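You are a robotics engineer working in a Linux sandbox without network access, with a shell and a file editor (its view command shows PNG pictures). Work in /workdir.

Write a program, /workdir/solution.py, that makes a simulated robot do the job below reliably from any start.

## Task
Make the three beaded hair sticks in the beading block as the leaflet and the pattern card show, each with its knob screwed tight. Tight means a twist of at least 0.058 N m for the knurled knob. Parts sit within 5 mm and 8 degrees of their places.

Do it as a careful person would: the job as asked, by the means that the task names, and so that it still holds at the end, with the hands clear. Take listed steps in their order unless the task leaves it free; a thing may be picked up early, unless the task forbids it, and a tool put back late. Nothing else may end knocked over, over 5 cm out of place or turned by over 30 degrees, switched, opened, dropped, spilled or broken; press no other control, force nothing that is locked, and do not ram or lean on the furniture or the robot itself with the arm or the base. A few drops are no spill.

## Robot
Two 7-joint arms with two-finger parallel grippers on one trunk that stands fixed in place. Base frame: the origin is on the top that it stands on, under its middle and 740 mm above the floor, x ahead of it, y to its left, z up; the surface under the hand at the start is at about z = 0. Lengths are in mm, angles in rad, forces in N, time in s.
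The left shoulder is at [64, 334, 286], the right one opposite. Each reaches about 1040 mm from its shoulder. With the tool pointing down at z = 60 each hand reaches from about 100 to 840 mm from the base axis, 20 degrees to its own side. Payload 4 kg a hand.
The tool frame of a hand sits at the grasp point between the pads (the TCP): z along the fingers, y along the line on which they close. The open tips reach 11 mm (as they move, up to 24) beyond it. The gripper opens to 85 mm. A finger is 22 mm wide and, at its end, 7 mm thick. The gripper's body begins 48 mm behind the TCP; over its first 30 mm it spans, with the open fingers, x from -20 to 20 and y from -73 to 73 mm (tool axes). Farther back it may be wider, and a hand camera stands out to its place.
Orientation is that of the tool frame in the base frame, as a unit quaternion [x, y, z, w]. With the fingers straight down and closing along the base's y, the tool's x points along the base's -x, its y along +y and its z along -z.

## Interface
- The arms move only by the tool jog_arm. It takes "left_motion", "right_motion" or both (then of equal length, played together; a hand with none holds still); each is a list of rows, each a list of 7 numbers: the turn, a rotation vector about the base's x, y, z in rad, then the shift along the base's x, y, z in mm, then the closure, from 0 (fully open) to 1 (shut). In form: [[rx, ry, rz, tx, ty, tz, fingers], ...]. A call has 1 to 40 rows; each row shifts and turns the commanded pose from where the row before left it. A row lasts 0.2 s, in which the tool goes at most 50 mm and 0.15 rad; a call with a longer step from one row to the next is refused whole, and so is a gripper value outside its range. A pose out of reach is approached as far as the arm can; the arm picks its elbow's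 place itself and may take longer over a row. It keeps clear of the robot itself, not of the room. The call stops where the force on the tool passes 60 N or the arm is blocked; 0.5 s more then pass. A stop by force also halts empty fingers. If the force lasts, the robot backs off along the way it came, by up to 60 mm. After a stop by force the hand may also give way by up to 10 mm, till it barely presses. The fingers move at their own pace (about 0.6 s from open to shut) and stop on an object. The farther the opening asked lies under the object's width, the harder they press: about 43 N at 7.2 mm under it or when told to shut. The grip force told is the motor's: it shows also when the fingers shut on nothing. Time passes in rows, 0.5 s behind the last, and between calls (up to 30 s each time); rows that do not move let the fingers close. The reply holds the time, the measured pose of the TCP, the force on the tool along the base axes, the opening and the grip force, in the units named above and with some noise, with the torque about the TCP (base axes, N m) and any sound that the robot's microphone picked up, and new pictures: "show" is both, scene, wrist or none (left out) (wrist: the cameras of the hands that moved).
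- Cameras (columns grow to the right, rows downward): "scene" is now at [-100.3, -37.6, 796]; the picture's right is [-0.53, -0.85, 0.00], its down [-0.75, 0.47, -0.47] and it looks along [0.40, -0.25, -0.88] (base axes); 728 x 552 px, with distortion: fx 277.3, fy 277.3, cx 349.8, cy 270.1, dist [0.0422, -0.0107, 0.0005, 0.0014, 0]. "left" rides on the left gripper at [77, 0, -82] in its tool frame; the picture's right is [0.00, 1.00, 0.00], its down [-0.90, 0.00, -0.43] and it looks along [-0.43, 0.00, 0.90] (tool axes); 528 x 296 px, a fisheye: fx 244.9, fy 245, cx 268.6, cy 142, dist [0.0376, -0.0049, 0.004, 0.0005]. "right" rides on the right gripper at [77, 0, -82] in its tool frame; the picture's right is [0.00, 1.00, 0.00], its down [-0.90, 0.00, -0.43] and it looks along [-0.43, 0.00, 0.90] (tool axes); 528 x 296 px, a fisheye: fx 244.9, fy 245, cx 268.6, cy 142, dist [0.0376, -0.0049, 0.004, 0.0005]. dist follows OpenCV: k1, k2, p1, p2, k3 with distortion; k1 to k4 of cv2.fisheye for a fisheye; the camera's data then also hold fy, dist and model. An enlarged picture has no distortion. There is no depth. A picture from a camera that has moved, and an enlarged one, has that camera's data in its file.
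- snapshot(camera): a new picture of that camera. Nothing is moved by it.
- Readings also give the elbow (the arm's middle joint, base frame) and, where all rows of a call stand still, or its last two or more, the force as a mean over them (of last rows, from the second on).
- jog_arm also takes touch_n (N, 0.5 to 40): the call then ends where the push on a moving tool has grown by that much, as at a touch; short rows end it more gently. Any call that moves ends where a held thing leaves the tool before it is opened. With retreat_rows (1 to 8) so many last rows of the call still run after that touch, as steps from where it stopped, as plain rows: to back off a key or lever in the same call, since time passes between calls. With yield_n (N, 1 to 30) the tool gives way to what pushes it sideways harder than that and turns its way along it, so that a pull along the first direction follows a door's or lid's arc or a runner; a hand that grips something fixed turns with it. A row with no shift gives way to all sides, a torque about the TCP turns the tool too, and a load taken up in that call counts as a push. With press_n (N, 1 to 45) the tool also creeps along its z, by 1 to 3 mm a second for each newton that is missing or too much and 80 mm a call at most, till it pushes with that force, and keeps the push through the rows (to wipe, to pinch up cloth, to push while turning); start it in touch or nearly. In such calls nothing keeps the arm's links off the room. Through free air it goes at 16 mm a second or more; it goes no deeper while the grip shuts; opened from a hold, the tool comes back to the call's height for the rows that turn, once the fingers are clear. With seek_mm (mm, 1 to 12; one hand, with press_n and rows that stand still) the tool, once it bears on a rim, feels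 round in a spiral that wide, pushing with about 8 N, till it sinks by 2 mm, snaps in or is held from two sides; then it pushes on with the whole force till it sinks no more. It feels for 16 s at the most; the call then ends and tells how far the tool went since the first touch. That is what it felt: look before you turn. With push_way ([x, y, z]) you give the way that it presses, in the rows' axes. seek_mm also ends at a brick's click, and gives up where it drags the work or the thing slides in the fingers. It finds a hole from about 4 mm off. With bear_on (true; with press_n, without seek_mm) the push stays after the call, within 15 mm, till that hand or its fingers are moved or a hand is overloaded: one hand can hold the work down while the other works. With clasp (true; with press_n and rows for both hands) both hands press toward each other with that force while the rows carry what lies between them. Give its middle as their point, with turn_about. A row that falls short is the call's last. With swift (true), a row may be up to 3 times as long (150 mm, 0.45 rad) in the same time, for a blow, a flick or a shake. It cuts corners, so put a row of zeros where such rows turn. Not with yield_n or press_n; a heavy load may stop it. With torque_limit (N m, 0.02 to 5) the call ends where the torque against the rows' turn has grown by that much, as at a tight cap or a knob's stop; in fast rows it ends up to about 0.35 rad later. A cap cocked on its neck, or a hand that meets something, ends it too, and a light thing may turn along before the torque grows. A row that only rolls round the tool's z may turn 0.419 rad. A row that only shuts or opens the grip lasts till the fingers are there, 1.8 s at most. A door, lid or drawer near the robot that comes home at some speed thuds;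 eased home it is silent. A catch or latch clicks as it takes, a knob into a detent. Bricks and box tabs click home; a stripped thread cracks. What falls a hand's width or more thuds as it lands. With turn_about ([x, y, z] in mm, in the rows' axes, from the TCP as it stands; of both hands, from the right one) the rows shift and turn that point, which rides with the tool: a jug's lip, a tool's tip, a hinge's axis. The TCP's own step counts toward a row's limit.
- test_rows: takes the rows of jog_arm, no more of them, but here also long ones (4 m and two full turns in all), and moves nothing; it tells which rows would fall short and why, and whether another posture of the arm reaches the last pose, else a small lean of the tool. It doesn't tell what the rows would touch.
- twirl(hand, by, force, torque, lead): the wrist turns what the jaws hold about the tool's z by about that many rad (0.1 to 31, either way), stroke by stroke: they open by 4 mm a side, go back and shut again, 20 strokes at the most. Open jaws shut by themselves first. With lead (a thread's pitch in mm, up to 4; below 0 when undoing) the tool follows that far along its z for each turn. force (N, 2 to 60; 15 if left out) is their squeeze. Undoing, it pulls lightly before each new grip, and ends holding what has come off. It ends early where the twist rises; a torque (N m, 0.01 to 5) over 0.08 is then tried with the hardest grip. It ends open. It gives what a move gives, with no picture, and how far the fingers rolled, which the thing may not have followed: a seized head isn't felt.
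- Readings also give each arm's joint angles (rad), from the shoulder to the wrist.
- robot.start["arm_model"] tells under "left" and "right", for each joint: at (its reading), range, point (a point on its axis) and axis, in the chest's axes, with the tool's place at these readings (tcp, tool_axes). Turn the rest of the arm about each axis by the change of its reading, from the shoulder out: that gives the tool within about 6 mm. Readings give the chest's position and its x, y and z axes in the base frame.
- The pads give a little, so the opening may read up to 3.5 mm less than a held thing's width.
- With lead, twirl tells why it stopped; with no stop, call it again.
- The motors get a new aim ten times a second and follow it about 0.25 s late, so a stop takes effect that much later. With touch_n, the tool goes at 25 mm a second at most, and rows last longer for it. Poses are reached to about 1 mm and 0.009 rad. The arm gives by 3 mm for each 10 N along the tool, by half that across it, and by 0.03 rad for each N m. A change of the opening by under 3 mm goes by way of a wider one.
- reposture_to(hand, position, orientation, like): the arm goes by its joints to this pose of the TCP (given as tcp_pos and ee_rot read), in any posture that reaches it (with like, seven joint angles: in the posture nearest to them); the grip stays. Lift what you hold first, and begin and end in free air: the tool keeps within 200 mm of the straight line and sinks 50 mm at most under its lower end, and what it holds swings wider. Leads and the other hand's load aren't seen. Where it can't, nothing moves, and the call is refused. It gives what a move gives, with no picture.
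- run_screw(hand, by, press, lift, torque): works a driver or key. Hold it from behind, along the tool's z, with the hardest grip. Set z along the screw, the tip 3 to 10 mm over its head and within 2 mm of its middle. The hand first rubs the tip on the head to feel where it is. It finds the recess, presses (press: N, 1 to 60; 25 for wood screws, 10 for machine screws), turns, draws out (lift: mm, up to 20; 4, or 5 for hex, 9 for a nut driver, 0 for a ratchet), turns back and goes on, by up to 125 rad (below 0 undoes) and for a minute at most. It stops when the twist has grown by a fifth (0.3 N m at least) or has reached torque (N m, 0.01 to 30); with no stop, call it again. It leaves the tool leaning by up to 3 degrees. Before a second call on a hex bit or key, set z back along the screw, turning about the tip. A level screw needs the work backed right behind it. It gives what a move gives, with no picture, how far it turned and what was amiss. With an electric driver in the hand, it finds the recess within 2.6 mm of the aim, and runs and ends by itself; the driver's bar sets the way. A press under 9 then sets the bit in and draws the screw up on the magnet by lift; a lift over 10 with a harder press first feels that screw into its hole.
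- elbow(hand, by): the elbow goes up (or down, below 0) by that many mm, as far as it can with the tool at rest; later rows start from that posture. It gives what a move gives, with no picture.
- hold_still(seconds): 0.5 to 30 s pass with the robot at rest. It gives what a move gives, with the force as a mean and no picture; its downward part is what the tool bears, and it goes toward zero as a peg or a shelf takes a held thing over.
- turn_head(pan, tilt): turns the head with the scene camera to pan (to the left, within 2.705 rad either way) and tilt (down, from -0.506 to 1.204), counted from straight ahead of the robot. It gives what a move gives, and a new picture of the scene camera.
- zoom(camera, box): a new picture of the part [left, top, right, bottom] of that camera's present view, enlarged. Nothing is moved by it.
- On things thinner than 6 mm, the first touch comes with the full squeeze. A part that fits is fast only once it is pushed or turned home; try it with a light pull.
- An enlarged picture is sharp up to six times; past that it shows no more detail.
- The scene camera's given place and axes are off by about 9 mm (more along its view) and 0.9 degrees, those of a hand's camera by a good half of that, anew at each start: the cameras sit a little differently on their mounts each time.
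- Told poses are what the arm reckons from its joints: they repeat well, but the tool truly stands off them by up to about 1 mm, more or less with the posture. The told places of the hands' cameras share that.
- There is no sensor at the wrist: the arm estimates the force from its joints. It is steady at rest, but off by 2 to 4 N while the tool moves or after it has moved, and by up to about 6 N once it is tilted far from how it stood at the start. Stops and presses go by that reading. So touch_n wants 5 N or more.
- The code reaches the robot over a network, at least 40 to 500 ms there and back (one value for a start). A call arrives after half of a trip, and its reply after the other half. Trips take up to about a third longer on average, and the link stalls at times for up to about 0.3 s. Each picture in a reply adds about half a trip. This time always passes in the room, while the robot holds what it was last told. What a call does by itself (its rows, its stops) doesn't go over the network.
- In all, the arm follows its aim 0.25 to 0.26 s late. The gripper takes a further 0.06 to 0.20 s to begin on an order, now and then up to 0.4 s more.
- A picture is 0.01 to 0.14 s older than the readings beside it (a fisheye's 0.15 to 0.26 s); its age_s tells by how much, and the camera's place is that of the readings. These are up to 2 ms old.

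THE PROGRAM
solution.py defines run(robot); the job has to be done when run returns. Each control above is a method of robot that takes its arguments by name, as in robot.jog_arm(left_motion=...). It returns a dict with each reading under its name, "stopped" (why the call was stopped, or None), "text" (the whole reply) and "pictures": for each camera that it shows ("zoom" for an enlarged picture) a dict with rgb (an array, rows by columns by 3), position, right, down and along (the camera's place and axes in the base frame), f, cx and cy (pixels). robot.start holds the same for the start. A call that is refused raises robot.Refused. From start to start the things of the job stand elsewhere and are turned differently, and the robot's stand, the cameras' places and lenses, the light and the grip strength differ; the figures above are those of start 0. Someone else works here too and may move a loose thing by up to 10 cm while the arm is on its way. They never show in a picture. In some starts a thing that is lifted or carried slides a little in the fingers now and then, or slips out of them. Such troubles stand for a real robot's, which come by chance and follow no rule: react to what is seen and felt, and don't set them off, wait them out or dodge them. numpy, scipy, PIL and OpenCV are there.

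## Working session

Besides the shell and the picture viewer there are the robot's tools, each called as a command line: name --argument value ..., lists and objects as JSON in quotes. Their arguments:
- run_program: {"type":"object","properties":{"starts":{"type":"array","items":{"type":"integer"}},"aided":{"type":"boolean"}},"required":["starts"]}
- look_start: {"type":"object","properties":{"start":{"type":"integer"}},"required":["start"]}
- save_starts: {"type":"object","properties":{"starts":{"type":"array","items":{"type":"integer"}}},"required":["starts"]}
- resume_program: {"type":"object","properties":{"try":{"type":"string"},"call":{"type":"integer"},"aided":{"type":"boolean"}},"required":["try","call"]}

Start 0 reads:
t: 0.0
left_tcp_pos: [459.3, -28.5, 365.8]
left_ee_rot: [0.0, 1.0, -0.001, 0.002]
left_ft_force: [0.0, 0.0, 0.0]
left_moment: [0.0, 0.0, 0.0]
left_opening: 85.1
left_grasp_force: 0.1
left_joint angles: [0.714, 0.56, -0.031, 0.906, 0.017, 1.672, 2.402]
left_elbow: [232.0, 188.0, 642.0]
right_tcp_pos: [377.3, -570.1, 352.2]
right_ee_rot: [-0.001, 1.0, 0.0, 0.0]
right_ft_force: [0.0, 0.0, 0.0]
right_moment: [0.0, 0.0, 0.0]
right_opening: 85.1
right_grasp_force: 0.0
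right_joint angles: [-0.358, 0.206, 0.374, 1.491, -0.075, 1.459, -2.409]
right_elbow: [141.0, -366.0, 697.0]
chest position: [-0.1, -0.1, 285.9]
chest axes: [[1.0, 0.0, 0.0], [0.0, 1.0, 0.0], [0.0, 0.0, 1.0]]
head pan, tilt: [-0.56, 1.079]
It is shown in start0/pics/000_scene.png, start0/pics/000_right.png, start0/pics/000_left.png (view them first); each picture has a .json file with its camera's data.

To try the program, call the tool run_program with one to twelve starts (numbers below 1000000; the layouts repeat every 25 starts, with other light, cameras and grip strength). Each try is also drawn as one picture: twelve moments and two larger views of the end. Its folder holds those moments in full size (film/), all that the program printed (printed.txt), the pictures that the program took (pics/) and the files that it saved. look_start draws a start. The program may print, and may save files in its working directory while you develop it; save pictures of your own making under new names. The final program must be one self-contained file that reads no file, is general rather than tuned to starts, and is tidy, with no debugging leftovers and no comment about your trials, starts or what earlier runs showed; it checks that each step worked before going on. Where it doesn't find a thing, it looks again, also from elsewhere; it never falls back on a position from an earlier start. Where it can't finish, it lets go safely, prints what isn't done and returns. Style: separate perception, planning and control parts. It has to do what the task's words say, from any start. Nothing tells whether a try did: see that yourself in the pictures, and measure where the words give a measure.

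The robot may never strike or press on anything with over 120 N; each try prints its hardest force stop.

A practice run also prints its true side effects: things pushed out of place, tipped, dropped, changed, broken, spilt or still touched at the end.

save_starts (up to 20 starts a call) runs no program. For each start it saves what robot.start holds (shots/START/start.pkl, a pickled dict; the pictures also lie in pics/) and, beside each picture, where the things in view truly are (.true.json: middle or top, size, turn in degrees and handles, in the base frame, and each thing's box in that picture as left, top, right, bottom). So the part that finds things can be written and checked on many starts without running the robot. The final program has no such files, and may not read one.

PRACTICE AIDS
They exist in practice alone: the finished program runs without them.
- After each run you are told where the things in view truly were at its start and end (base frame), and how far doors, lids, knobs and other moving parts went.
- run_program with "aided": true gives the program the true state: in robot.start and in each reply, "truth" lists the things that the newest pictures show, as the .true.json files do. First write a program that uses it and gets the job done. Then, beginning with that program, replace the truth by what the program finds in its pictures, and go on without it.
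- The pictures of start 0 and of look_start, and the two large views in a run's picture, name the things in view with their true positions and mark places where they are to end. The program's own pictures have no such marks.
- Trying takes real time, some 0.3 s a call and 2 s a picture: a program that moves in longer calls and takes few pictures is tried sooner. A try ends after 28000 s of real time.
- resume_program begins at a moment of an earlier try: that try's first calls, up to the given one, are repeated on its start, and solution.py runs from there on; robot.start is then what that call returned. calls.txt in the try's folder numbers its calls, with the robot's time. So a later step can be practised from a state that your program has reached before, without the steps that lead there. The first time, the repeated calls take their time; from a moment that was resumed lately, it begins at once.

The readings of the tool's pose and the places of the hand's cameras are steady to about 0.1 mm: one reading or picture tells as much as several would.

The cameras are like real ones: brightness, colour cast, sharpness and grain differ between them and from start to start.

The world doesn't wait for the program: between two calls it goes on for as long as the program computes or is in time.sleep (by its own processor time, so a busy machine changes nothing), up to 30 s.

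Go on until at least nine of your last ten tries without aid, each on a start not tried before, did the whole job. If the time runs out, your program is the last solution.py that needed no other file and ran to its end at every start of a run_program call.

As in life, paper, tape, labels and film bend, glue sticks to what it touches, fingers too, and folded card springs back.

```bash
cd /workdir; ls -laR . | head -50; nproc; free -g; python3 -c "import cv2, numpy, scipy; print(cv2.__version__, numpy.__version__, scipy.__version__)"; for f in start0/pics/*.json; do echo $f; cat $f; echo; done
```

```text
.:
total 16
drwxr-xr-x  4 agent agent 4096 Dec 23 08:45 .
drwxr-xr-x 22 root  root  4096 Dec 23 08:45 ..
drwxr-xr-x  2 agent agent 4096 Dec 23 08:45 pics
drwxr-xr-x  3 agent agent 4096 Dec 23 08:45 start0

./pics:
total 8
drwxr-xr-x 2 agent agent 4096 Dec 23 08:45 .
drwxr-xr-x 4 agent agent 4096 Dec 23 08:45 ..

./start0:
total 12
drwxr-xr-x 3 agent agent 4096 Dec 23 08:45 .
drwxr-xr-x 4 agent agent 4096 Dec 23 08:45 ..
drwxr-xr-x 2 agent agent 4096 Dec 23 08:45 pics

./start0/pics:
total 996
drwxr-xr-x 2 agent agent   4096 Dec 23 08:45 .
drwxr-xr-x 3 agent agent   4096 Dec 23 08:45 ..
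-rw-r--r-- 1 agent agent    268 Jan  1  1970 000_left.json
-rw-r--r-- 1 agent agent 249384 Jan  1  1970 000_left.png
-rw-r--r-- 1 agent agent    270 Jan  1  1970 000_right.json
-rw-r--r-- 1 agent agent 262047 Jan  1  1970 000_right.png
-rw-r--r-- 1 agent agent    275 Jan  1  1970 000_scene.json
-rw-r--r-- 1 agent agent 487318 Jan  1  1970 000_scene.png
2
               total        used        free      shared  buff/cache   available
Mem:               3           0           3           0           0           3
Swap:              0           0           0
4.12.0 2.3.5 1.16.1
start0/pics/000_left.json
{"position": [382.0, -28.1, 447.3], "right": [0.0005, 1.0, -0.0018], "down": [0.9016, 0.0004, 0.4326], "along": [0.4326, -0.0019, -0.9015], "f": 244.9, "cx": 268.6, "cy": 142.0, "fy": 245.0, "dist": [0.0376, -0.0049, 0.004, 0.0005], "model": "fisheye", "age_s": 0.186}
start0/pics/000_right.json
{"position": [300.8, -571.1, 434.3], "right": [-0.0003, 1.0, -0.0014], "down": [0.9027, 0.0008, 0.4301], "along": [0.4301, -0.0011, -0.9027], "f": 244.9, "cx": 268.6, "cy": 142.0, "fy": 245.0, "dist": [0.0376, -0.0049, 0.004, 0.0005], "model": "fisheye", "age_s": 0.247}
start0/pics/000_scene.json
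{"position": [-100.3, -37.6, 796.0], "right": [-0.5321, -0.8467, 0.0], "down": [-0.7465, 0.4692, -0.4718], "along": [0.3995, -0.2511, -0.8817], "f": 277.3, "cx": 349.8, "cy": 270.1, "fy": 277.3, "dist": [0.0422, -0.0107, 0.0005, 0.0014, 0], "model": "radial", "age_s": 0.096}
```

View /workdir/start0/pics/000_scene.png

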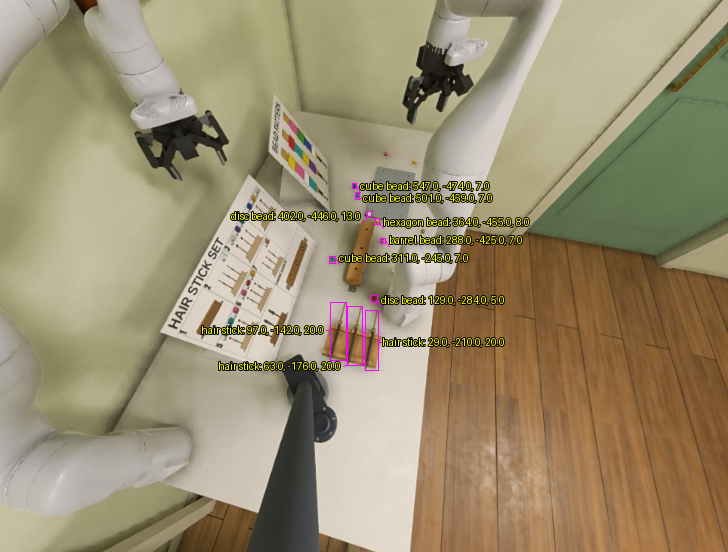

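View /workdir/start0/pics/000_right.png

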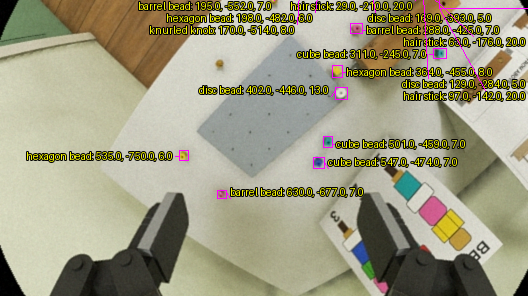

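View /workdir/start0/pics/000_left.png

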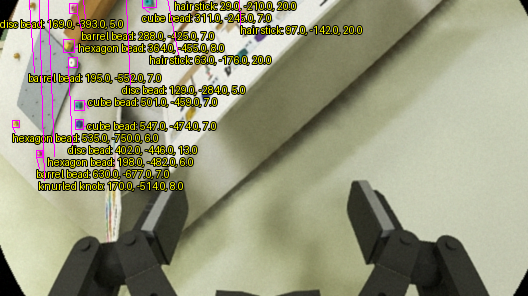

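save_starts --starts '[0,1,2,3,4,5,6,7,8,9,10,11,12,13,14,15,16,17,18,19]'

```text
shots/0: start.pkl, pics/000_scene.true.json, pics/000_right.true.json, pics/000_left.true.json
shots/1: start.pkl, pics/000_scene.true.json, pics/000_right.true.json, pics/000_left.true.json
shots/2: start.pkl, pics/000_scene.true.json, pics/000_right.true.json, pics/000_left.true.json
shots/3: start.pkl, pics/000_scene.true.json, pics/000_right.true.json, pics/000_left.true.json
shots/4: start.pkl, pics/000_scene.true.json, pics/000_right.true.json, pics/000_left.true.json
shots/5: start.pkl, pics/000_scene.true.json, pics/000_right.true.json, pics/000_left.true.json
shots/6: start.pkl, pics/000_scene.true.json, pics/000_right.true.json, pics/000_left.true.json
shots/7: start.pkl, pics/000_scene.true.json, pics/000_right.true.json, pics/000_left.true.json
shots/8: start.pkl, pics/000_scene.true.json, pics/000_right.true.json, pics/000_left.true.json
shots/9: start.pkl, pics/000_scene.true.json, pics/000_right.true.json, pics/000_left.true.json
shots/10: start.pkl, pics/000_scene.true.json, pics/000_right.true.json, pics/000_left.true.json
shots/11: start.pkl, pics/000_scene.true.json, pics/000_right.true.json, pics/000_left.true.json
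shots/12: start.pkl, pics/000_scene.true.json, pics/000_right.true.json, pics/000_left.true.json
shots/13: start.pkl, pics/000_scene.true.json, pics/000_right.true.json, pics/000_left.true.json
shots/14: start.pkl, pics/000_scene.true.json, pics/000_right.true.json, pics/000_left.true.json
shots/15: start.pkl, pics/000_scene.true.json, pics/000_right.true.json, pics/000_left.true.json
shots/16: start.pkl, pics/000_scene.true.json, pics/000_right.true.json, pics/000_left.true.json
shots/17: start.pkl, pics/000_scene.true.json, pics/000_right.true.json, pics/000_left.true.json
shots/18: start.pkl, pics/000_scene.true.json, pics/000_right.true.json, pics/000_left.true.json
shots/19: start.pkl, pics/000_scene.true.json, pics/000_right.true.json, pics/000_left.true.json
```

look_start --start 1

```text
t: 0.0
left_tcp_pos: [542.2, -39.1, 289.5]
left_ee_rot: [0.0, 1.0, 0.0, 0.0]
left_ft_force: [0.0, 0.0, 0.0]
left_moment: [0.0, 0.0, 0.0]
left_opening: 85.1
left_grasp_force: 0.1
left_joint angles: [0.616, 0.773, -0.098, 0.764, 0.068, 1.606, 2.459]
left_elbow: [301.8, 165.0, 587.0]
right_tcp_pos: [499.9, -517.3, 316.2]
right_ee_rot: [0.001, 1.0, 0.0, 0.001]
right_ft_force: [0.0, 0.0, 0.0]
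right_moment: [0.0, 0.0, 0.0]
right_opening: 85.1
right_grasp_force: 0.0
right_joint angles: [0.087, 0.475, 0.813, 1.332, -0.34, 1.475, -2.442]
right_elbow: [257.1, -320.0, 657.9]
chest position: [-0.2, -0.1, 285.8]
chest axes: [[1.0, 0.0, 0.0], [0.0, 1.0, 0.0], [0.0, 0.0, 1.0]]
head pan, tilt: [-0.813, 1.025]
pictures: runs/002_start1/pics/000_scene.png, runs/002_start1/pics/000_right.png, runs/002_start1/pics/000_left.png
```

```bash
cd /workdir; ls -R shots/0 runs; cat shots/0/pics/000_scene.true.json; echo; cat shots/0/pics/000_right.true.json; python3 -c "
import pickle
s=pickle.load(open('shots/0/start.pkl','rb'))
for k,v in s.items():
    if k=='pictures':
        for c,p in v.items(): print(c,{a:(b.shape if hasattr(b,'shape') and b.size>20 else b) for a,b in p.items()})
    else: print(k,repr(v))
"
```

```text
runs:
002_start1

runs/002_start1:
pics

runs/002_start1/pics:
000_left.json
000_left.png
000_right.json
000_right.png
000_scene.json
000_scene.png

shots/0:
pics
start.pkl

shots/0/pics:
000_left.json
000_left.png
000_left.true.json
000_right.json
000_right.png
000_right.true.json
000_scene.json
000_scene.png
000_scene.true.json
{"time_s": 0.0, "things": [{"name": "hair stick", "centre": [29.0, -210.0, 20.0], "size": [12.0, 12.0, 168.0], "yaw": 45.0, "tilt": 90, "foot_top_z": [12.0, 27.0], "box": [365, 310, 378, 370]}, {"name": "cube bead", "centre": [311.0, -245.0, 7.0], "size": [20.0, 20.0, 14.0], "yaw": -130.0, "tilt": 0, "foot_top_z": [0.0, 14.0], "box": [329, 256, 335, 263]}, {"name": "disc bead", "centre": [169.0, -393.0, 5.0], "size": [19.0, 19.0, 9.0], "yaw": -77.0, "tilt": 0, "foot_top_z": [0.0, 9.0]}, {"name": "barrel bead", "centre": [288.0, -425.0, 7.0], "size": [15.0, 15.0, 14.0], "yaw": -44.0, "tilt": 0, "foot_top_z": [0.0, 14.0], "box": [380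, 238, 385, 243]}, {"name": "hexagon bead", "centre": [364.0, -455.0, 8.0], "size": [16.0, 18.0, 12.0], "yaw": -155.0, "tilt": 90, "foot_top_z": [0.0, 16.0], "box": [374, 218, 379, 224]}, {"name": "hair stick", "centre": [63.0, -176.0, 20.0], "size": [12.0, 12.0, 168.0], "yaw": 45.0, "tilt": 90, "foot_top_z": [12.0, 27.0], "box": [347, 306, 362, 365]}, {"name": "barrel bead", "centre": [195.0, -552.0, 7.0], "size": [15.0, 15.0, 14.0], "yaw": 27.0, "tilt": 0, "foot_top_z": [0.0, 14.0]}, {"name": "hexagon bead", "centre": [535.0, -750.0, 6.0], "size": [16.0, 18.0, 12.0], "yaw": -71.0, "tilt": 0, "foot_top_z": [0.0, 12.0]}, {"name": "cube bead", "centre": [501.0, -459.0, 7.0], "size": [20.0, 20.0, 14.0], "yaw": -56.0, "tilt": 0, "foot_top_z": [0.0, 14.0], "box": [355, 192, 359, 199]}, {"name": "disc bead", "centre": [129.0, -284.0, 5.0], "size": [19.0, 19.0, 9.0], "yaw": 165.0, "tilt": 0, "foot_top_z": [0.0, 9.0], "box": [371, 295, 377, 302]}, {"name": "hair stick", "centre": [97.0, -142.0, 20.0], "size": [12.0, 12.0, 168.0], "yaw": 45.0, "tilt": 90, "foot_top_z": [12.0, 27.0], "box": [330, 302, 346, 360]}, {"name": "disc bead", "centre": [402.0, -446.0, 13.0], "size": [19.0, 19.0, 9.0], "yaw": 44.0, "tilt": 0, "foot_top_z": [8.0, 17.0], "box": [367, 211, 371, 216]}, {"name": "cube bead", "centre": [547.0, -474.0, 7.0], "size": [20.0, 20.0, 14.0], "yaw": 110.0, "tilt": 0, "foot_top_z": [0.0, 14.0], "box": [352, 183, 356, 188]}, {"name": "hexagon bead", "centre": [198.0, -482.0, 6.0], "size": [16.0, 18.0, 12.0], "yaw": 57.0, "tilt": 0, "foot_top_z": [0.0, 12.0]}, {"name": "barrel bead", "centre": [630.0, -677.0, 7.0], "size": [15.0, 15.0, 14.0], "yaw": -158.0, "tilt": 0, "foot_top_z": [0.0, 14.0]}, {"name": "knurled knob", "centre": [170.0, -514.0, 8.0], "size": [14.0, 14.0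, 15.0], "yaw": -144.0, "tilt": 0, "foot_top_z": [0.0, 15.0]}]}
{"time_s": 0.0, "things": [{"name": "hair stick", "centre": [29.0, -210.0, 20.0], "size": [12.0, 12.0, 168.0], "yaw": 45.0, "tilt": 90, "foot_top_z": [12.0, 27.0], "box": [419, -107, 492, -41]}, {"name": "cube bead", "centre": [311.0, -245.0, 7.0], "size": [20.0, 20.0, 14.0], "yaw": -130.0, "tilt": 0, "foot_top_z": [0.0, 14.0], "box": [433, 48, 446, 58]}, {"name": "disc bead", "centre": [169.0, -393.0, 5.0], "size": [19.0, 19.0, 9.0], "yaw": -77.0, "tilt": 0, "foot_top_z": [0.0, 9.0], "box": [368, -42, 383, -28]}, {"name": "barrel bead", "centre": [288.0, -425.0, 7.0], "size": [15.0, 15.0, 14.0], "yaw": -44.0, "tilt": 0, "foot_top_z": [0.0, 14.0], "box": [350, 23, 362, 33]}, {"name": "hexagon bead", "centre": [364.0, -455.0, 8.0], "size": [16.0, 18.0, 12.0], "yaw": -155.0, "tilt": 90, "foot_top_z": [0.0, 16.0], "box": [332, 65, 342, 77]}, {"name": "hair stick", "centre": [63.0, -176.0, 20.0], "size": [12.0, 12.0, 168.0], "yaw": 45.0, "tilt": 90, "foot_top_z": [12.0, 27.0], "box": [424, -108, 523, -11]}, {"name": "barrel bead", "centre": [195.0, -552.0, 7.0], "size": [15.0, 15.0, 14.0], "yaw": 27.0, "tilt": 0, "foot_top_z": [0.0, 14.0], "box": [278, -36, 288, -25]}, {"name": "hexagon bead", "centre": [535.0, -750.0, 6.0], "size": [16.0, 18.0, 12.0], "yaw": -71.0, "tilt": 0, "foot_top_z": [0.0, 12.0], "box": [179, 150, 188, 160]}, {"name": "cube bead", "centre": [501.0, -459.0, 7.0], "size": [20.0, 20.0, 14.0], "yaw": -56.0, "tilt": 0, "foot_top_z": [0.0, 14.0], "box": [323, 136, 332, 147]}, {"name": "disc bead", "centre": [129.0, -284.0, 5.0], "size": [19.0, 19.0, 9.0], "yaw": 165.0, "tilt": 0, "foot_top_z": [0.0, 9.0], "box": [421, -51, 436, -36]}, {"name": "hair stick", "centre": [97.0, -142.0, 20.0], "size":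 [12.0, 12.0, 168.0], "yaw": 45.0, "tilt": 90, "foot_top_z": [12.0, 27.0], "box": [439, -88, 531, 8]}, {"name": "disc bead", "centre": [402.0, -446.0, 13.0], "size": [19.0, 19.0, 9.0], "yaw": 44.0, "tilt": 0, "foot_top_z": [8.0, 17.0], "box": [335, 87, 347, 99]}, {"name": "cube bead", "centre": [547.0, -474.0, 7.0], "size": [20.0, 20.0, 14.0], "yaw": 110.0, "tilt": 0, "foot_top_z": [0.0, 14.0], "box": [313, 157, 324, 168]}, {"name": "hexagon bead", "centre": [198.0, -482.0, 6.0], "size": [16.0, 18.0, 12.0], "yaw": 57.0, "tilt": 0, "foot_top_z": [0.0, 12.0], "box": [319, -31, 332, -20]}, {"name": "barrel bead", "centre": [630.0, -677.0, 7.0], "size": [15.0, 15.0, 14.0], "yaw": -158.0, "tilt": 0, "foot_top_z": [0.0, 14.0], "box": [217, 190, 226, 198]}, {"name": "knurled knob", "centre": [170.0, -514.0, 8.0], "size": [14.0, 14.0, 15.0], "yaw": -144.0, "tilt": 0, "foot_top_z": [0.0, 15.0], "box": [301, -48, 311, -38]}]}stopped None
text 't: 0.0\nleft_tcp_pos: [459.3, -28.5, 365.8]\nleft_ee_rot: [0.0, 1.0, -0.001, 0.002]\nleft_ft_force: [0.0, 0.0, 0.0]\nleft_moment: [0.0, 0.0, 0.0]\nleft_opening: 85.1\nleft_grasp_force: 0.1\nleft_joint angles: [0.714, 0.56, -0.031, 0.906, 0.017, 1.672, 2.402]\nleft_elbow: [232.0, 188.0, 642.0]\nright_tcp_pos: [377.3, -570.1, 352.2]\nright_ee_rot: [-0.001, 1.0, 0.0, 0.0]\nright_ft_force: [0.0, 0.0, 0.0]\nright_moment: [0.0, 0.0, 0.0]\nright_opening: 85.1\nright_grasp_force: 0.0\nright_joint angles: [-0.358, 0.206, 0.374, 1.491, -0.075, 1.459, -2.409]\nright_elbow: [141.0, -366.0, 697.0]\nchest position: [-0.1, -0.1, 285.9]\nchest axes: [[1.0, 0.0, 0.0], [0.0, 1.0, 0.0], [0.0, 0.0, 1.0]]\nhead pan, tilt: [-0.56, 1.079]'
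t 0.0
left_tcp_pos [459.3, -28.5, 365.8]
left_ee_rot [0.0, 1.0, -0.001, 0.002]
left_ft_force [0.0, 0.0, 0.0]
left_moment [0.0, 0.0, 0.0]
left_opening 85.1
left_grasp_force 0.1
left_joint angles [0.714, 0.56, -0.031, 0.906, 0.017, 1.672, 2.402]
left_elbow [232.0, 188.0, 642.0]
right_tcp_pos [377.3, -570.1, 352.2]
right_ee_rot [-0.001, 1.0, 0.0, 0.0]
right_ft_force [0.0, 0.0, 0.0]
right_moment [0.0, 0.0, 0.0]
right_opening 85.1
right_grasp_force 0.0
right_joint angles [-0.358, 0.206, 0.374, 1.491, -0.075, 1.459, -2.409]
right_elbow [141.0, -366.0, 697.0]
chest position [-0.1, -0.1, 285.9]
chest axes [[1.0, 0.0, 0.0], [0.0, 1.0, 0.0], [0.0, 0.0, 1.0]]
head pan, tilt [-0.56, 1.079]
scene {'position': array([-100.3,  -37.6,  796. ]), 'right': array([-0.5321, -0.8467,  0.    ]), 'down': array([-0.7465,  0.4692, -0.4718]), 'along': array([ 0.3995, -0.2511, -0.8817]), 'f': 277.3, 'cx': 349.8, 'cy': 270.1, 'fy': 277.3, 'dist': array([ 0.0422, -0.0107,  0.0005,  0.0014,  0.    ]), 'model': 'radial', 'age_s': 0.096, 'rgb': (552, 728, 3)}
right {'position': array([ 300.8, -571.1,  434.3]), 'right': array([-3.0e-04,  1.0e+00, -1.4e-03]), 'down': array([9.027e-01, 8.000e-04, 4.301e-01]), 'along': array([ 0.4301, -0.0011, -0.9027]), 'f': 244.9, 'cx': 268.6, 'cy': 142.0, 'fy': 245.0, 'dist': array([ 0.0376, -0.0049,  0.004 ,  0.0005]), 'model': 'fisheye', 'age_s': 0.247, 'rgb': (296, 528, 3)}
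left {'position': array([382. , -28.1, 447.3]), 'right': array([ 5.0e-04,  1.0e+00, -1.8e-03]), 'down': array([9.016e-01, 4.000e-04, 4.326e-01]), 'along': array([ 0.4326, -0.0019, -0.9015]), 'f': 244.9, 'cx': 268.6, 'cy': 142.0, 'fy': 245.0, 'dist': array([ 0.0376, -0.0049,  0.004 ,  0.0005]), 'model': 'fisheye', 'age_s': 0.186, 'rgb': (296, 528, 3)}
arm_model {'left': {'at': [0.71454, 0.5599, -0.03194, 0.90652, 0.01798, 1.67255, 2.40175], 'range': [[-3.05433, 3.05433], [-2.19911, 2.19911], [-3.05433, 3.05433], [0.03491, 2.53073], [-3.05433, 3.05433], [-2.04204, 2.04204], [-3.05433, 3.05433]], 'point': [[60.0, 330.0, -128.3], [63.5, 334.1, 0.0], [152.1, 265.6, 178.3], [232.2, 187.7, 356.6], [381.0, 43.3, 378.5], [458.7, -27.9, 389.6], [459.0, -28.2, 222.1]], 'axis': [[0.0, 0.0, -1.0], [0.6553, 0.7553, 0.0], [0.4012, -0.3481, 0.8473], [0.6754, 0.7373, -0.0169], [0.7345, -0.6705, 0.1044], [0.6741, 0.7386, 0.0009], [0.0027, -0.0012, -1.0]], 'slides': [False, False, False, False, False, False, False], 'tcp': [459.4, -28.4, 80.1], 'tool_axes': [[-1.0, 0.0, -0.0027], [0.0, 1.0, -0.0012], [0.0027, -0.0012, -1.0]]}, 'right': {'at': [-0.35779, 0.20577, 0.37315, 1.49121, -0.07453, 1.45857, -2.40855], 'range': [[-3.05433, 3.05433], [-2.19911, 2.19911], [-3.05433, 3.05433], [0.03491, 2.53073], [-3.05433, 3.05433], [-2.04204, 2.04204], [-3.05433, 3.05433]], 'point': [[60.0, -330.0, -128.3], [58.1, -335.0, 0.0], [96.2, -356.1, 206.0], [140.6, -366.4, 411.4], [298.9, -500.0, 387.6], [377.3, -570.3, 375.8], [377.4, -570.2, 208.3]], 'axis': [[0.0, 0.0, 1.0], [0.3502, 0.9367, 0.0], [-0.1914, 0.0716, -0.9789], [0.6603, 0.7473, -0.0745], [-0.7391, 0.6642, 0.1119], [0.6684, 0.7438, -0.0005], [0.0003, 0.0004, 1.0]], 'slides': [False, False, False, False, False, False, False], 'tcp': [377.3, -570.3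, 66.3], 'tool_axes': [[-1.0, -0.001, 0.0003], [-0.001, 1.0, -0.0004], [-0.0003, -0.0004, -1.0]]}}
```

View /workdir/runs/002_start1/pics/000_scene.png

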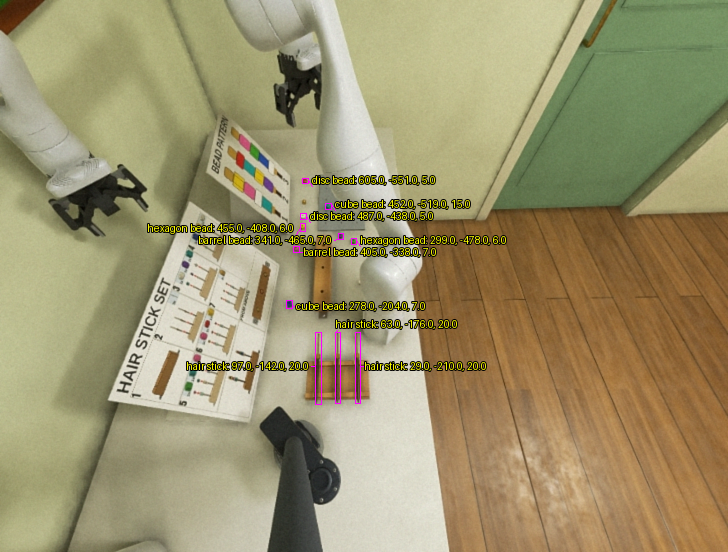

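```bash
cd /workdir; cat > solution.py <<'EOF'
def run(robot):
    print([a for a in dir(robot) if not a.startswith('_')])
    print(robot.start.get('truth'))
    for box in ([155,170,325,370],[255,90,345,220],[315,290,395,380],[325,190,405,300],[340,130,430,220],[155,260,255,370],[200,170,320,280],[210,240,320,370]):
        r = robot.zoom(camera='scene', box=box)
        print(r['text'])
        print({k:(v.shape if k=='rgb' else v) for k,v in r['pictures']['zoom'].items()})
    r = robot.zoom(camera='right', box=[310,160,510,296])
    print(r['text'])
    print({k:(v.shape if k=='rgb' else v) for k,v in r['pictures']['zoom'].items()})
    r = robot.zoom(camera='right', box=[180,20,380,190])
    print(r['text'])
EOF
python3 - <<'EOF'
import json,glob
for s in range(20):
    seen={}
    for c in ('scene','right','left'):
        for t in json.load(open(f'/workdir/shots/{s}/pics/000_{c}.true.json'))['things']:
            seen[(t['name'],tuple(t['centre']))]=t
    print('start',s)
    for k in sorted(seen): 
        t=seen[k]; print('  ',t['name'],t['centre'],t['size'],t['yaw'],t['tilt'],t['foot_top_z'], {a:b for a,b in t.items() if a not in ('name','centre','size','yaw','tilt','foot_top_z','box')})
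    if s>3: break
EOF
```

```text
start 0
   barrel bead [195.0, -552.0, 7.0] [15.0, 15.0, 14.0] 27.0 0 [0.0, 14.0] {}
   barrel bead [288.0, -425.0, 7.0] [15.0, 15.0, 14.0] -44.0 0 [0.0, 14.0] {}
   barrel bead [630.0, -677.0, 7.0] [15.0, 15.0, 14.0] -158.0 0 [0.0, 14.0] {}
   cube bead [311.0, -245.0, 7.0] [20.0, 20.0, 14.0] -130.0 0 [0.0, 14.0] {}
   cube bead [501.0, -459.0, 7.0] [20.0, 20.0, 14.0] -56.0 0 [0.0, 14.0] {}
   cube bead [547.0, -474.0, 7.0] [20.0, 20.0, 14.0] 110.0 0 [0.0, 14.0] {}
   disc bead [129.0, -284.0, 5.0] [19.0, 19.0, 9.0] 165.0 0 [0.0, 9.0] {}
   disc bead [169.0, -393.0, 5.0] [19.0, 19.0, 9.0] -77.0 0 [0.0, 9.0] {}
   disc bead [402.0, -446.0, 13.0] [19.0, 19.0, 9.0] 44.0 0 [8.0, 17.0] {}
   hair stick [29.0, -210.0, 20.0] [12.0, 12.0, 168.0] 45.0 90 [12.0, 27.0] {}
   hair stick [63.0, -176.0, 20.0] [12.0, 12.0, 168.0] 45.0 90 [12.0, 27.0] {}
   hair stick [97.0, -142.0, 20.0] [12.0, 12.0, 168.0] 45.0 90 [12.0, 27.0] {}
   hexagon bead [198.0, -482.0, 6.0] [16.0, 18.0, 12.0] 57.0 0 [0.0, 12.0] {}
   hexagon bead [364.0, -455.0, 8.0] [16.0, 18.0, 12.0] -155.0 90 [0.0, 16.0] {}
   hexagon bead [535.0, -750.0, 6.0] [16.0, 18.0, 12.0] -71.0 0 [0.0, 12.0] {}
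   knurled knob [170.0, -514.0, 8.0] [14.0, 14.0, 15.0] -144.0 0 [0.0, 15.0] {}
start 1
   barrel bead [341.0, -465.0, 7.0] [15.0, 15.0, 14.0] 161.0 0 [0.0, 14.0] {}
   barrel bead [405.0, -338.0, 7.0] [15.0, 15.0, 14.0] 66.0 0 [0.0, 14.0] {}
   barrel bead [626.0, -665.0, 7.0] [15.0, 15.0, 14.0] 147.0 0 [0.0, 14.0] {}
   cube bead [278.0, -204.0, 7.0] [20.0, 20.0, 14.0] 17.0 0 [0.0, 14.0] {}
   cube bead [366.0, -676.0, 7.0] [20.0, 20.0, 14.0] -113.0 0 [0.0, 14.0] {}
   cube bead [452.0, -519.0, 15.0] [20.0, 20.0, 14.0] -36.0 0 [8.0, 22.0] {}
   disc bead [183.0, -391.0, 5.0] [19.0, 19.0, 9.0] 108.0 0 [0.0, 9.0] {}
   disc bead [487.0, -438.0, 5.0] [19.0, 19.0, 9.0] -91.0 0 [0.0, 9.0] {}
   disc bead [605.0, -551.0, 5.0] [19.0, 19.0, 9.0] 34.0 0 [0.0, 9.0] {}
   hair stick [29.0, -210.0, 20.0] [12.0, 12.0, 168.0] 45.0 90 [12.0, 27.0] {}
   hair stick [63.0, -176.0, 20.0] [12.0, 12.0, 168.0] 45.0 90 [12.0, 27.0] {}
   hair stick [97.0, -142.0, 20.0] [12.0, 12.0, 168.0] 45.0 90 [12.0, 27.0] {}
   hexagon bead [299.0, -478.0, 6.0] [16.0, 18.0, 12.0] 64.0 0 [0.0, 12.0] {}
   hexagon bead [455.0, -408.0, 6.0] [16.0, 18.0, 12.0] 97.0 0 [0.0, 12.0] {}
   hexagon bead [553.0, -670.0, 6.0] [16.0, 18.0, 12.0] -13.0 0 [0.0, 12.0] {}
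   knurled knob [284.0, -634.0, 8.0] [14.0, 14.0, 15.0] -39.0 0 [0.0, 15.0] {}
start 2
   barrel bead [301.0, -477.0, 7.0] [15.0, 15.0, 14.0] 26.0 0 [0.0, 14.0] {}
   barrel bead [568.0, -457.0, 7.0] [15.0, 15.0, 14.0] -116.0 0 [0.0, 14.0] {}
   barrel bead [575.0, -503.0, 7.0] [15.0, 15.0, 14.0] 179.0 0 [0.0, 14.0] {}
   cube bead [268.0, -231.0, 7.0] [20.0, 20.0, 14.0] -130.0 0 [0.0, 14.0] {}
   cube bead [283.0, -428.0, 7.0] [20.0, 20.0, 14.0] 7.0 0 [0.0, 14.0] {}
   cube bead [494.0, -632.0, 15.0] [20.0, 20.0, 14.0] 119.0 0 [8.0, 22.0] {}
   disc bead [235.0, -472.0, 5.0] [19.0, 19.0, 9.0] -54.0 0 [0.0, 9.0] {}
   disc bead [461.0, -388.0, 5.0] [19.0, 19.0, 9.0] 84.0 0 [0.0, 9.0] {}
   disc bead [559.0, -714.0, 5.0] [19.0, 19.0, 9.0] -175.0 0 [0.0, 9.0] {}
   hair stick [29.0, -210.0, 20.0] [12.0, 12.0, 168.0] 45.0 90 [12.0, 27.0] {}
   hair stick [63.0, -176.0, 20.0] [12.0, 12.0, 168.0] 45.0 90 [12.0, 27.0] {}
   hair stick [97.0, -142.0, 20.0] [12.0, 12.0, 168.0] 45.0 90 [12.0, 27.0] {}
   hexagon bead [164.0, -446.0, 6.0] [16.0, 18.0, 12.0] 116.0 0 [0.0, 12.0] {}
   hexagon bead [186.0, -333.0, 6.0] [16.0, 18.0, 12.0] -53.0 0 [0.0, 12.0] {}
   hexagon bead [330.0, -618.0, 6.0] [16.0, 18.0, 12.0] -89.0 0 [0.0, 12.0] {}
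   knurled knob [472.0, -261.0, 8.0] [14.0, 14.0, 15.0] 131.0 0 [0.0, 15.0] {}
start 3
   barrel bead [245.0, -432.0, 7.0] [15.0, 15.0, 14.0] -170.0 0 [0.0, 14.0] {}
   barrel bead [259.0, -616.0, 7.0] [15.0, 15.0, 14.0] -149.0 0 [0.0, 14.0] {}
   barrel bead [387.0, -553.0, 15.0] [15.0, 15.0, 14.0] 55.0 0 [8.0, 22.0] {}
   cube bead [391.0, -703.0, 7.0] [20.0, 20.0, 14.0] 157.0 0 [0.0, 14.0] {}
   cube bead [404.0, -337.0, 7.0] [20.0, 20.0, 14.0] -38.0 0 [0.0, 14.0] {}
   cube bead [605.0, -658.0, 7.0] [20.0, 20.0, 14.0] 55.0 0 [0.0, 14.0] {}
   disc bead [134.0, -265.0, 5.0] [19.0, 19.0, 9.0] -159.0 0 [0.0, 9.0] {}
   disc bead [462.0, -403.0, 5.0] [19.0, 19.0, 9.0] 170.0 0 [0.0, 9.0] {}
   disc bead [587.0, -759.0, 5.0] [19.0, 19.0, 9.0] -120.0 0 [0.0, 9.0] {}
   hair stick [29.0, -210.0, 20.0] [12.0, 12.0, 168.0] 45.0 90 [12.0, 27.0] {}
   hair stick [63.0, -176.0, 20.0] [12.0, 12.0, 168.0] 45.0 90 [12.0, 27.0] {}
   hair stick [97.0, -142.0, 20.0] [12.0, 12.0, 168.0] 45.0 90 [12.0, 27.0] {}
   hexagon bead [281.0, -492.0, 6.0] [16.0, 18.0, 12.0] 139.0 0 [0.0, 12.0] {}
   hexagon bead [332.0, -680.0, 6.0] [16.0, 18.0, 12.0] 58.0 0 [0.0, 12.0] {}
   hexagon bead [540.0, -467.0, 6.0] [16.0, 18.0, 12.0] -169.0 0 [0.0, 12.0] {}
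   knurled knob [210.0, -350.0, 8.0] [14.0, 14.0, 15.0] -162.0 0 [0.0, 15.0] {}
start 4
   barrel bead [157.0, -364.0, 7.0] [15.0, 15.0, 14.0] -162.0 0 [0.0, 14.0] {}
   barrel bead [421.0, -332.0, 7.0] [15.0, 15.0, 14.0] 159.0 0 [0.0, 14.0] {}
   barrel bead [505.0, -594.0, 15.0] [15.0, 15.0, 14.0] 129.0 0 [8.0, 22.0] {}
   cube bead [304.0, -451.0, 7.0] [20.0, 20.0, 14.0] -169.0 0 [0.0, 14.0] {}
   cube bead [347.0, -293.0, 7.0] [20.0, 20.0, 14.0] 161.0 0 [0.0, 14.0] {}
   cube bead [430.0, -715.0, 7.0] [20.0, 20.0, 14.0] 162.0 0 [0.0, 14.0] {}
   disc bead [182.0, -411.0, 5.0] [19.0, 19.0, 9.0] 119.0 0 [0.0, 9.0] {}
   disc bead [216.0, -356.0, 5.0] [19.0, 19.0, 9.0] -65.0 0 [0.0, 9.0] {}
   disc bead [574.0, -766.0, 5.0] [19.0, 19.0, 9.0] -27.0 0 [0.0, 9.0] {}
   hair stick [29.0, -210.0, 20.0] [12.0, 12.0, 168.0] 45.0 90 [12.0, 27.0] {}
   hair stick [63.0, -176.0, 20.0] [12.0, 12.0, 168.0] 45.0 90 [12.0, 27.0] {}
   hair stick [97.0, -142.0, 20.0] [12.0, 12.0, 168.0] 45.0 90 [12.0, 27.0] {}
   hexagon bead [153.0, -516.0, 6.0] [16.0, 18.0, 12.0] -115.0 0 [0.0, 12.0] {}
   hexagon bead [348.0, -664.0, 6.0] [16.0, 18.0, 12.0] 77.0 0 [0.0, 12.0] {}
   hexagon bead [625.0, -676.0, 6.0] [16.0, 18.0, 12.0] 95.0 0 [0.0, 12.0] {}
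   knurled knob [384.0, -695.0, 8.0] [14.0, 14.0, 15.0] -49.0 0 [0.0, 15.0] {}
```

run_program --starts '[0]' --aided true

```text
start 0: the program ran to its end; ended at 1 s after 10 calls; force stops 0; side effects: none; picture: runs/003_start0/film.png
truly, at the start (base frame, mm): hair stick middle [29.0, -210.0, 20.0], turned 45.0 degrees; cube bead middle [311.0, -245.0, 7.0], turned -130.0 degrees; disc bead middle [169.0, -393.0, 5.0], turned -77.0 degrees; barrel bead middle [288.0, -425.0, 7.0], turned -44.0 degrees; hexagon bead middle [364.0, -455.0, 8.0], turned -155.0 degrees; hair stick middle [63.0, -176.0, 20.0], turned 45.0 degrees; barrel bead middle [195.0, -552.0, 7.0], turned 27.0 degrees; hexagon bead middle [535.0, -750.0, 6.0], turned -71.0 degrees; cube bead middle [501.0, -459.0, 7.0], turned -56.0 degrees; disc bead middle [129.0, -284.0, 5.0], turned 165.0 degrees; hair stick middle [97.0, -142.0, 20.0], turned 45.0 degrees; disc bead middle [402.0, -446.0, 13.0], turned 44.0 degrees; cube bead middle [547.0, -474.0, 7.0], turned 110.0 degrees; hexagon bead middle [198.0, -482.0, 6.0], turned 57.0 degrees; barrel bead middle [630.0, -677.0, 7.0], turned -158.0 degrees; knurled knob middle [170.0, -514.0, 8.0], turned -144.0 degrees
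truly, at the end (base frame, mm): hair stick middle [29.0, -210.0, 20.0], turned 45.0 degrees; cube bead middle [311.0, -245.0, 7.0], turned -130.0 degrees; disc bead middle [169.0, -393.0, 5.0], turned -77.0 degrees; barrel bead middle [288.0, -425.0, 7.0], turned -44.0 degrees; hexagon bead middle [364.0, -455.0, 8.0], turned -155.0 degrees; hair stick middle [63.0, -176.0, 20.0], turned 45.0 degrees; barrel bead middle [195.0, -552.0, 7.0], turned 27.0 degrees; hexagon bead middle [535.0, -750.0, 6.0], turned -71.0 degrees; cube bead middle [501.0, -459.0, 7.0], turned -56.0 degrees; disc bead middle [129.0, -284.0, 5.0], turned 165.0 degrees; hair stick middle [97.0, -142.0, 20.0], turned 45.0 degrees; disc bead middle [402.0, -446.0, 13.0], turned 44.0 degrees; cube bead middle [547.0, -474.0, 7.0], turned 110.0 degrees; hexagon bead middle [198.0, -482.0, 6.0], turned 57.0 degrees; barrel bead middle [630.0, -677.0, 7.0], turned -158.0 degrees; knurled knob middle [170.0, -514.0, 8.0], turned -144.0 degrees
 'rgb': (549, 728, 3)}
4.30 times; it has an f, cx and cy of its own
{'position': array([-100.3,  -37.6,  796. ]), 'right': array([-0.5321, -0.8467,  0.    ]), 'down': array([-0.7465,  0.4692, -0.4718]), 'along': array([ 0.3995, -0.2511, -0.8817]), 'f': 1193.0, 'cx': 577.3, 'cy': 763.7, 'age_s': 0.106, 'rgb': (549, 728, 3)}
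6.15 times; it has an f, cx and cy of its own
{'position': array([-100.3,  -37.6,  796. ]), 'right': array([-0.5321, -0.8467,  0.    ]), 'down': array([-0.7465,  0.4692, -0.4718]), 'along': array([ 0.3995, -0.2511, -0.8817]), 'f': 1705.6, 'cx': 332.2, 'cy': -122.1, 'age_s': 0.112, 'rgb': (549, 728, 3)}
5.00 times; it has an f, cx and cy of its own
{'position': array([-100.3,  -37.6,  796. ]), 'right': array([-0.5321, -0.8467,  0.    ]), 'down': array([-0.7465,  0.4692, -0.4718]), 'along': array([ 0.3995, -0.2511, -0.8817]), 'f': 1387.6, 'cx': 288.1, 'cy': 399.5, 'age_s': 0.102, 'rgb': (549, 728, 3)}
6.17 times; it has an f, cx and cy of its own
{'position': array([-100.3,  -37.6,  796. ]), 'right': array([-0.5321, -0.8467,  0.    ]), 'down': array([-0.7465,  0.4692, -0.4718]), 'along': array([ 0.3995, -0.2511, -0.8817]), 'f': 1711.8, 'cx': 148.3, 'cy': 857.0, 'age_s': 0.096, 'rgb': (549, 728, 3)}
5.04 times; it has an f, cx and cy of its own
{'position': array([-100.3,  -37.6,  796. ]), 'right': array([-0.5321, -0.8467,  0.    ]), 'down': array([-0.7465,  0.4692, -0.4718]), 'along': array([ 0.3995, -0.2511, -0.8817]), 'f': 1396.8, 'cx': 1084.2, 'cy': 50.7, 'age_s': 0.092, 'rgb': (549, 728, 3)}
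5.01 times; it has an f, cx and cy of its own
{'position': array([-100.3,  -37.6,  796. ]), 'right': array([-0.5321, -0.8467,  0.    ]), 'down': array([-0.7465,  0.4692, -0.4718]), 'along': array([ 0.3995, -0.2511, -0.8817]), 'f': 1390.6, 'cx': 810.7, 'cy': 499.4, 'age_s': 0.109, 'rgb': (549, 728, 3)}
4.25 times; it has an f, cx and cy of its own
{'position': array([-100.3,  -37.6,  796. ]), 'right': array([-0.5321, -0.8467,  0.    ]), 'down': array([-0.7465,  0.4692, -0.4718]), 'along': array([ 0.3995, -0.2511, -0.8817]), 'f': 1177.5, 'cx': 721.4, 'cy': 127.5, 'age_s': 0.115, 'rgb': (549, 728, 3)}
1.39 times; it has an f, cx and cy of its own
{'position': array([ 300.7, -571.1,  434.3]), 'right': array([-2.0e-04,  1.0e+00, -1.4e-03]), 'down': array([9.027e-01, 8.000e-04, 4.301e-01]), 'along': array([ 0.4301, -0.0011, -0.9027]), 'f': 340.5, 'cx': -58.3, 'cy': 64.3, 'age_s': 0.24, 'rgb': (528, 528, 3)}
2.30 times; it has an f, cx and cy of its own
```

```bash
cd /workdir; ls -R runs/003_start0; head -c 1500 runs/003_start0/printed.txt; cat runs/003_start0/calls.txt
```

```text
runs/003_start0:
calls.txt
film
film.png
pics
printed.txt
solution.py

runs/003_start0/film:
00_0s.png
01_0s.png
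02_0s.png
03_0s.png
04_0s.png
05_0s.png
06_1s.png
07_1s.png
08_1s.png
09_1s.png
10_1s.png
11_1s.png

runs/003_start0/pics:
000_left.json
000_left.png
000_right.json
000_right.png
000_scene.json
000_scene.png
001_zoom.json
001_zoom.png
002_zoom.json
002_zoom.png
003_zoom.json
003_zoom.png
004_zoom.json
004_zoom.png
005_zoom.json
005_zoom.png
006_zoom.json
006_zoom.png
007_zoom.json
007_zoom.png
008_zoom.json
008_zoom.png
009_zoom.json
009_zoom.png
010_zoom.json
010_zoom.png
['Refused', 'start']
[{'name': 'hair stick', 'centre': [29.0, -210.0, 20.0], 'size': [12.0, 12.0, 168.0], 'yaw': 45.0, 'tilt': 90, 'foot_top_z': [12.0, 27.0]}, {'name': 'cube bead', 'centre': [311.0, -245.0, 7.0], 'size': [20.0, 20.0, 14.0], 'yaw': -130.0, 'tilt': 0, 'foot_top_z': [0.0, 14.0]}, {'name': 'disc bead', 'centre': [169.0, -393.0, 5.0], 'size': [19.0, 19.0, 9.0], 'yaw': -77.0, 'tilt': 0, 'foot_top_z': [0.0, 9.0]}, {'name': 'barrel bead', 'centre': [288.0, -425.0, 7.0], 'size': [15.0, 15.0, 14.0], 'yaw': -44.0, 'tilt': 0, 'foot_top_z': [0.0, 14.0]}, {'name': 'hexagon bead', 'centre': [364.0, -455.0, 8.0], 'size': [16.0, 18.0, 12.0], 'yaw': -155.0, 'tilt': 90, 'foot_top_z': [0.0, 16.0]}, {'name': 'hair stick', 'centre': [63.0, -176.0, 20.0], 'size': [12.0, 12.0, 168.0], 'yaw': 45.0, 'tilt': 90, 'foot_top_z': [12.0, 27.0]}, {'name': 'barrel bead', 'centre': [195.0, -552.0, 7.0], 'size': [15.0, 15.0, 14.0], 'yaw': 27.0, 'tilt': 0, 'foot_top_z': [0.0, 14.0]}, {'name': 'hexagon bead', 'centre': [535.0, -750.0, 6.0], 'size': [16.0, 18.0, 12.0], 'yaw': -71.0, 'tilt': 0, 'foot_top_z': [0.0, 12.0]}, {'name': 'cube bead', 'centre': [501.0, -459.0, 7.0], 'size': [20.0, 20.0, 14.0], 'yaw': -56.0, 'tilt': 0, 'foot_top_z': [0.0, 14.0]}, {'name': 'disc bead', 'centre': [129.0, -284.0, 5.0], 'size': [19.0, 19.0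, 9.0], 'yaw': 165.0, 'tilt': 0, 'foot_top_z': [0.0, 9.0]}, {'name': 'hair stick', 'centre': [97.0, -142.0, 20.0], 'size': [12.0, 12.0, 168.0], 'yaw': 45.0, 'tilt': 90, 'foot1 0.1 s zoom
2 0.2 s zoom
3 0.3 s zoom
4 0.5 s zoom
5 0.7 s zoom
6 0.8 s zoom
7 1.0 s zoom
8 1.1 s zoom
9 1.3 s zoom
10 1.4 s zoom
```

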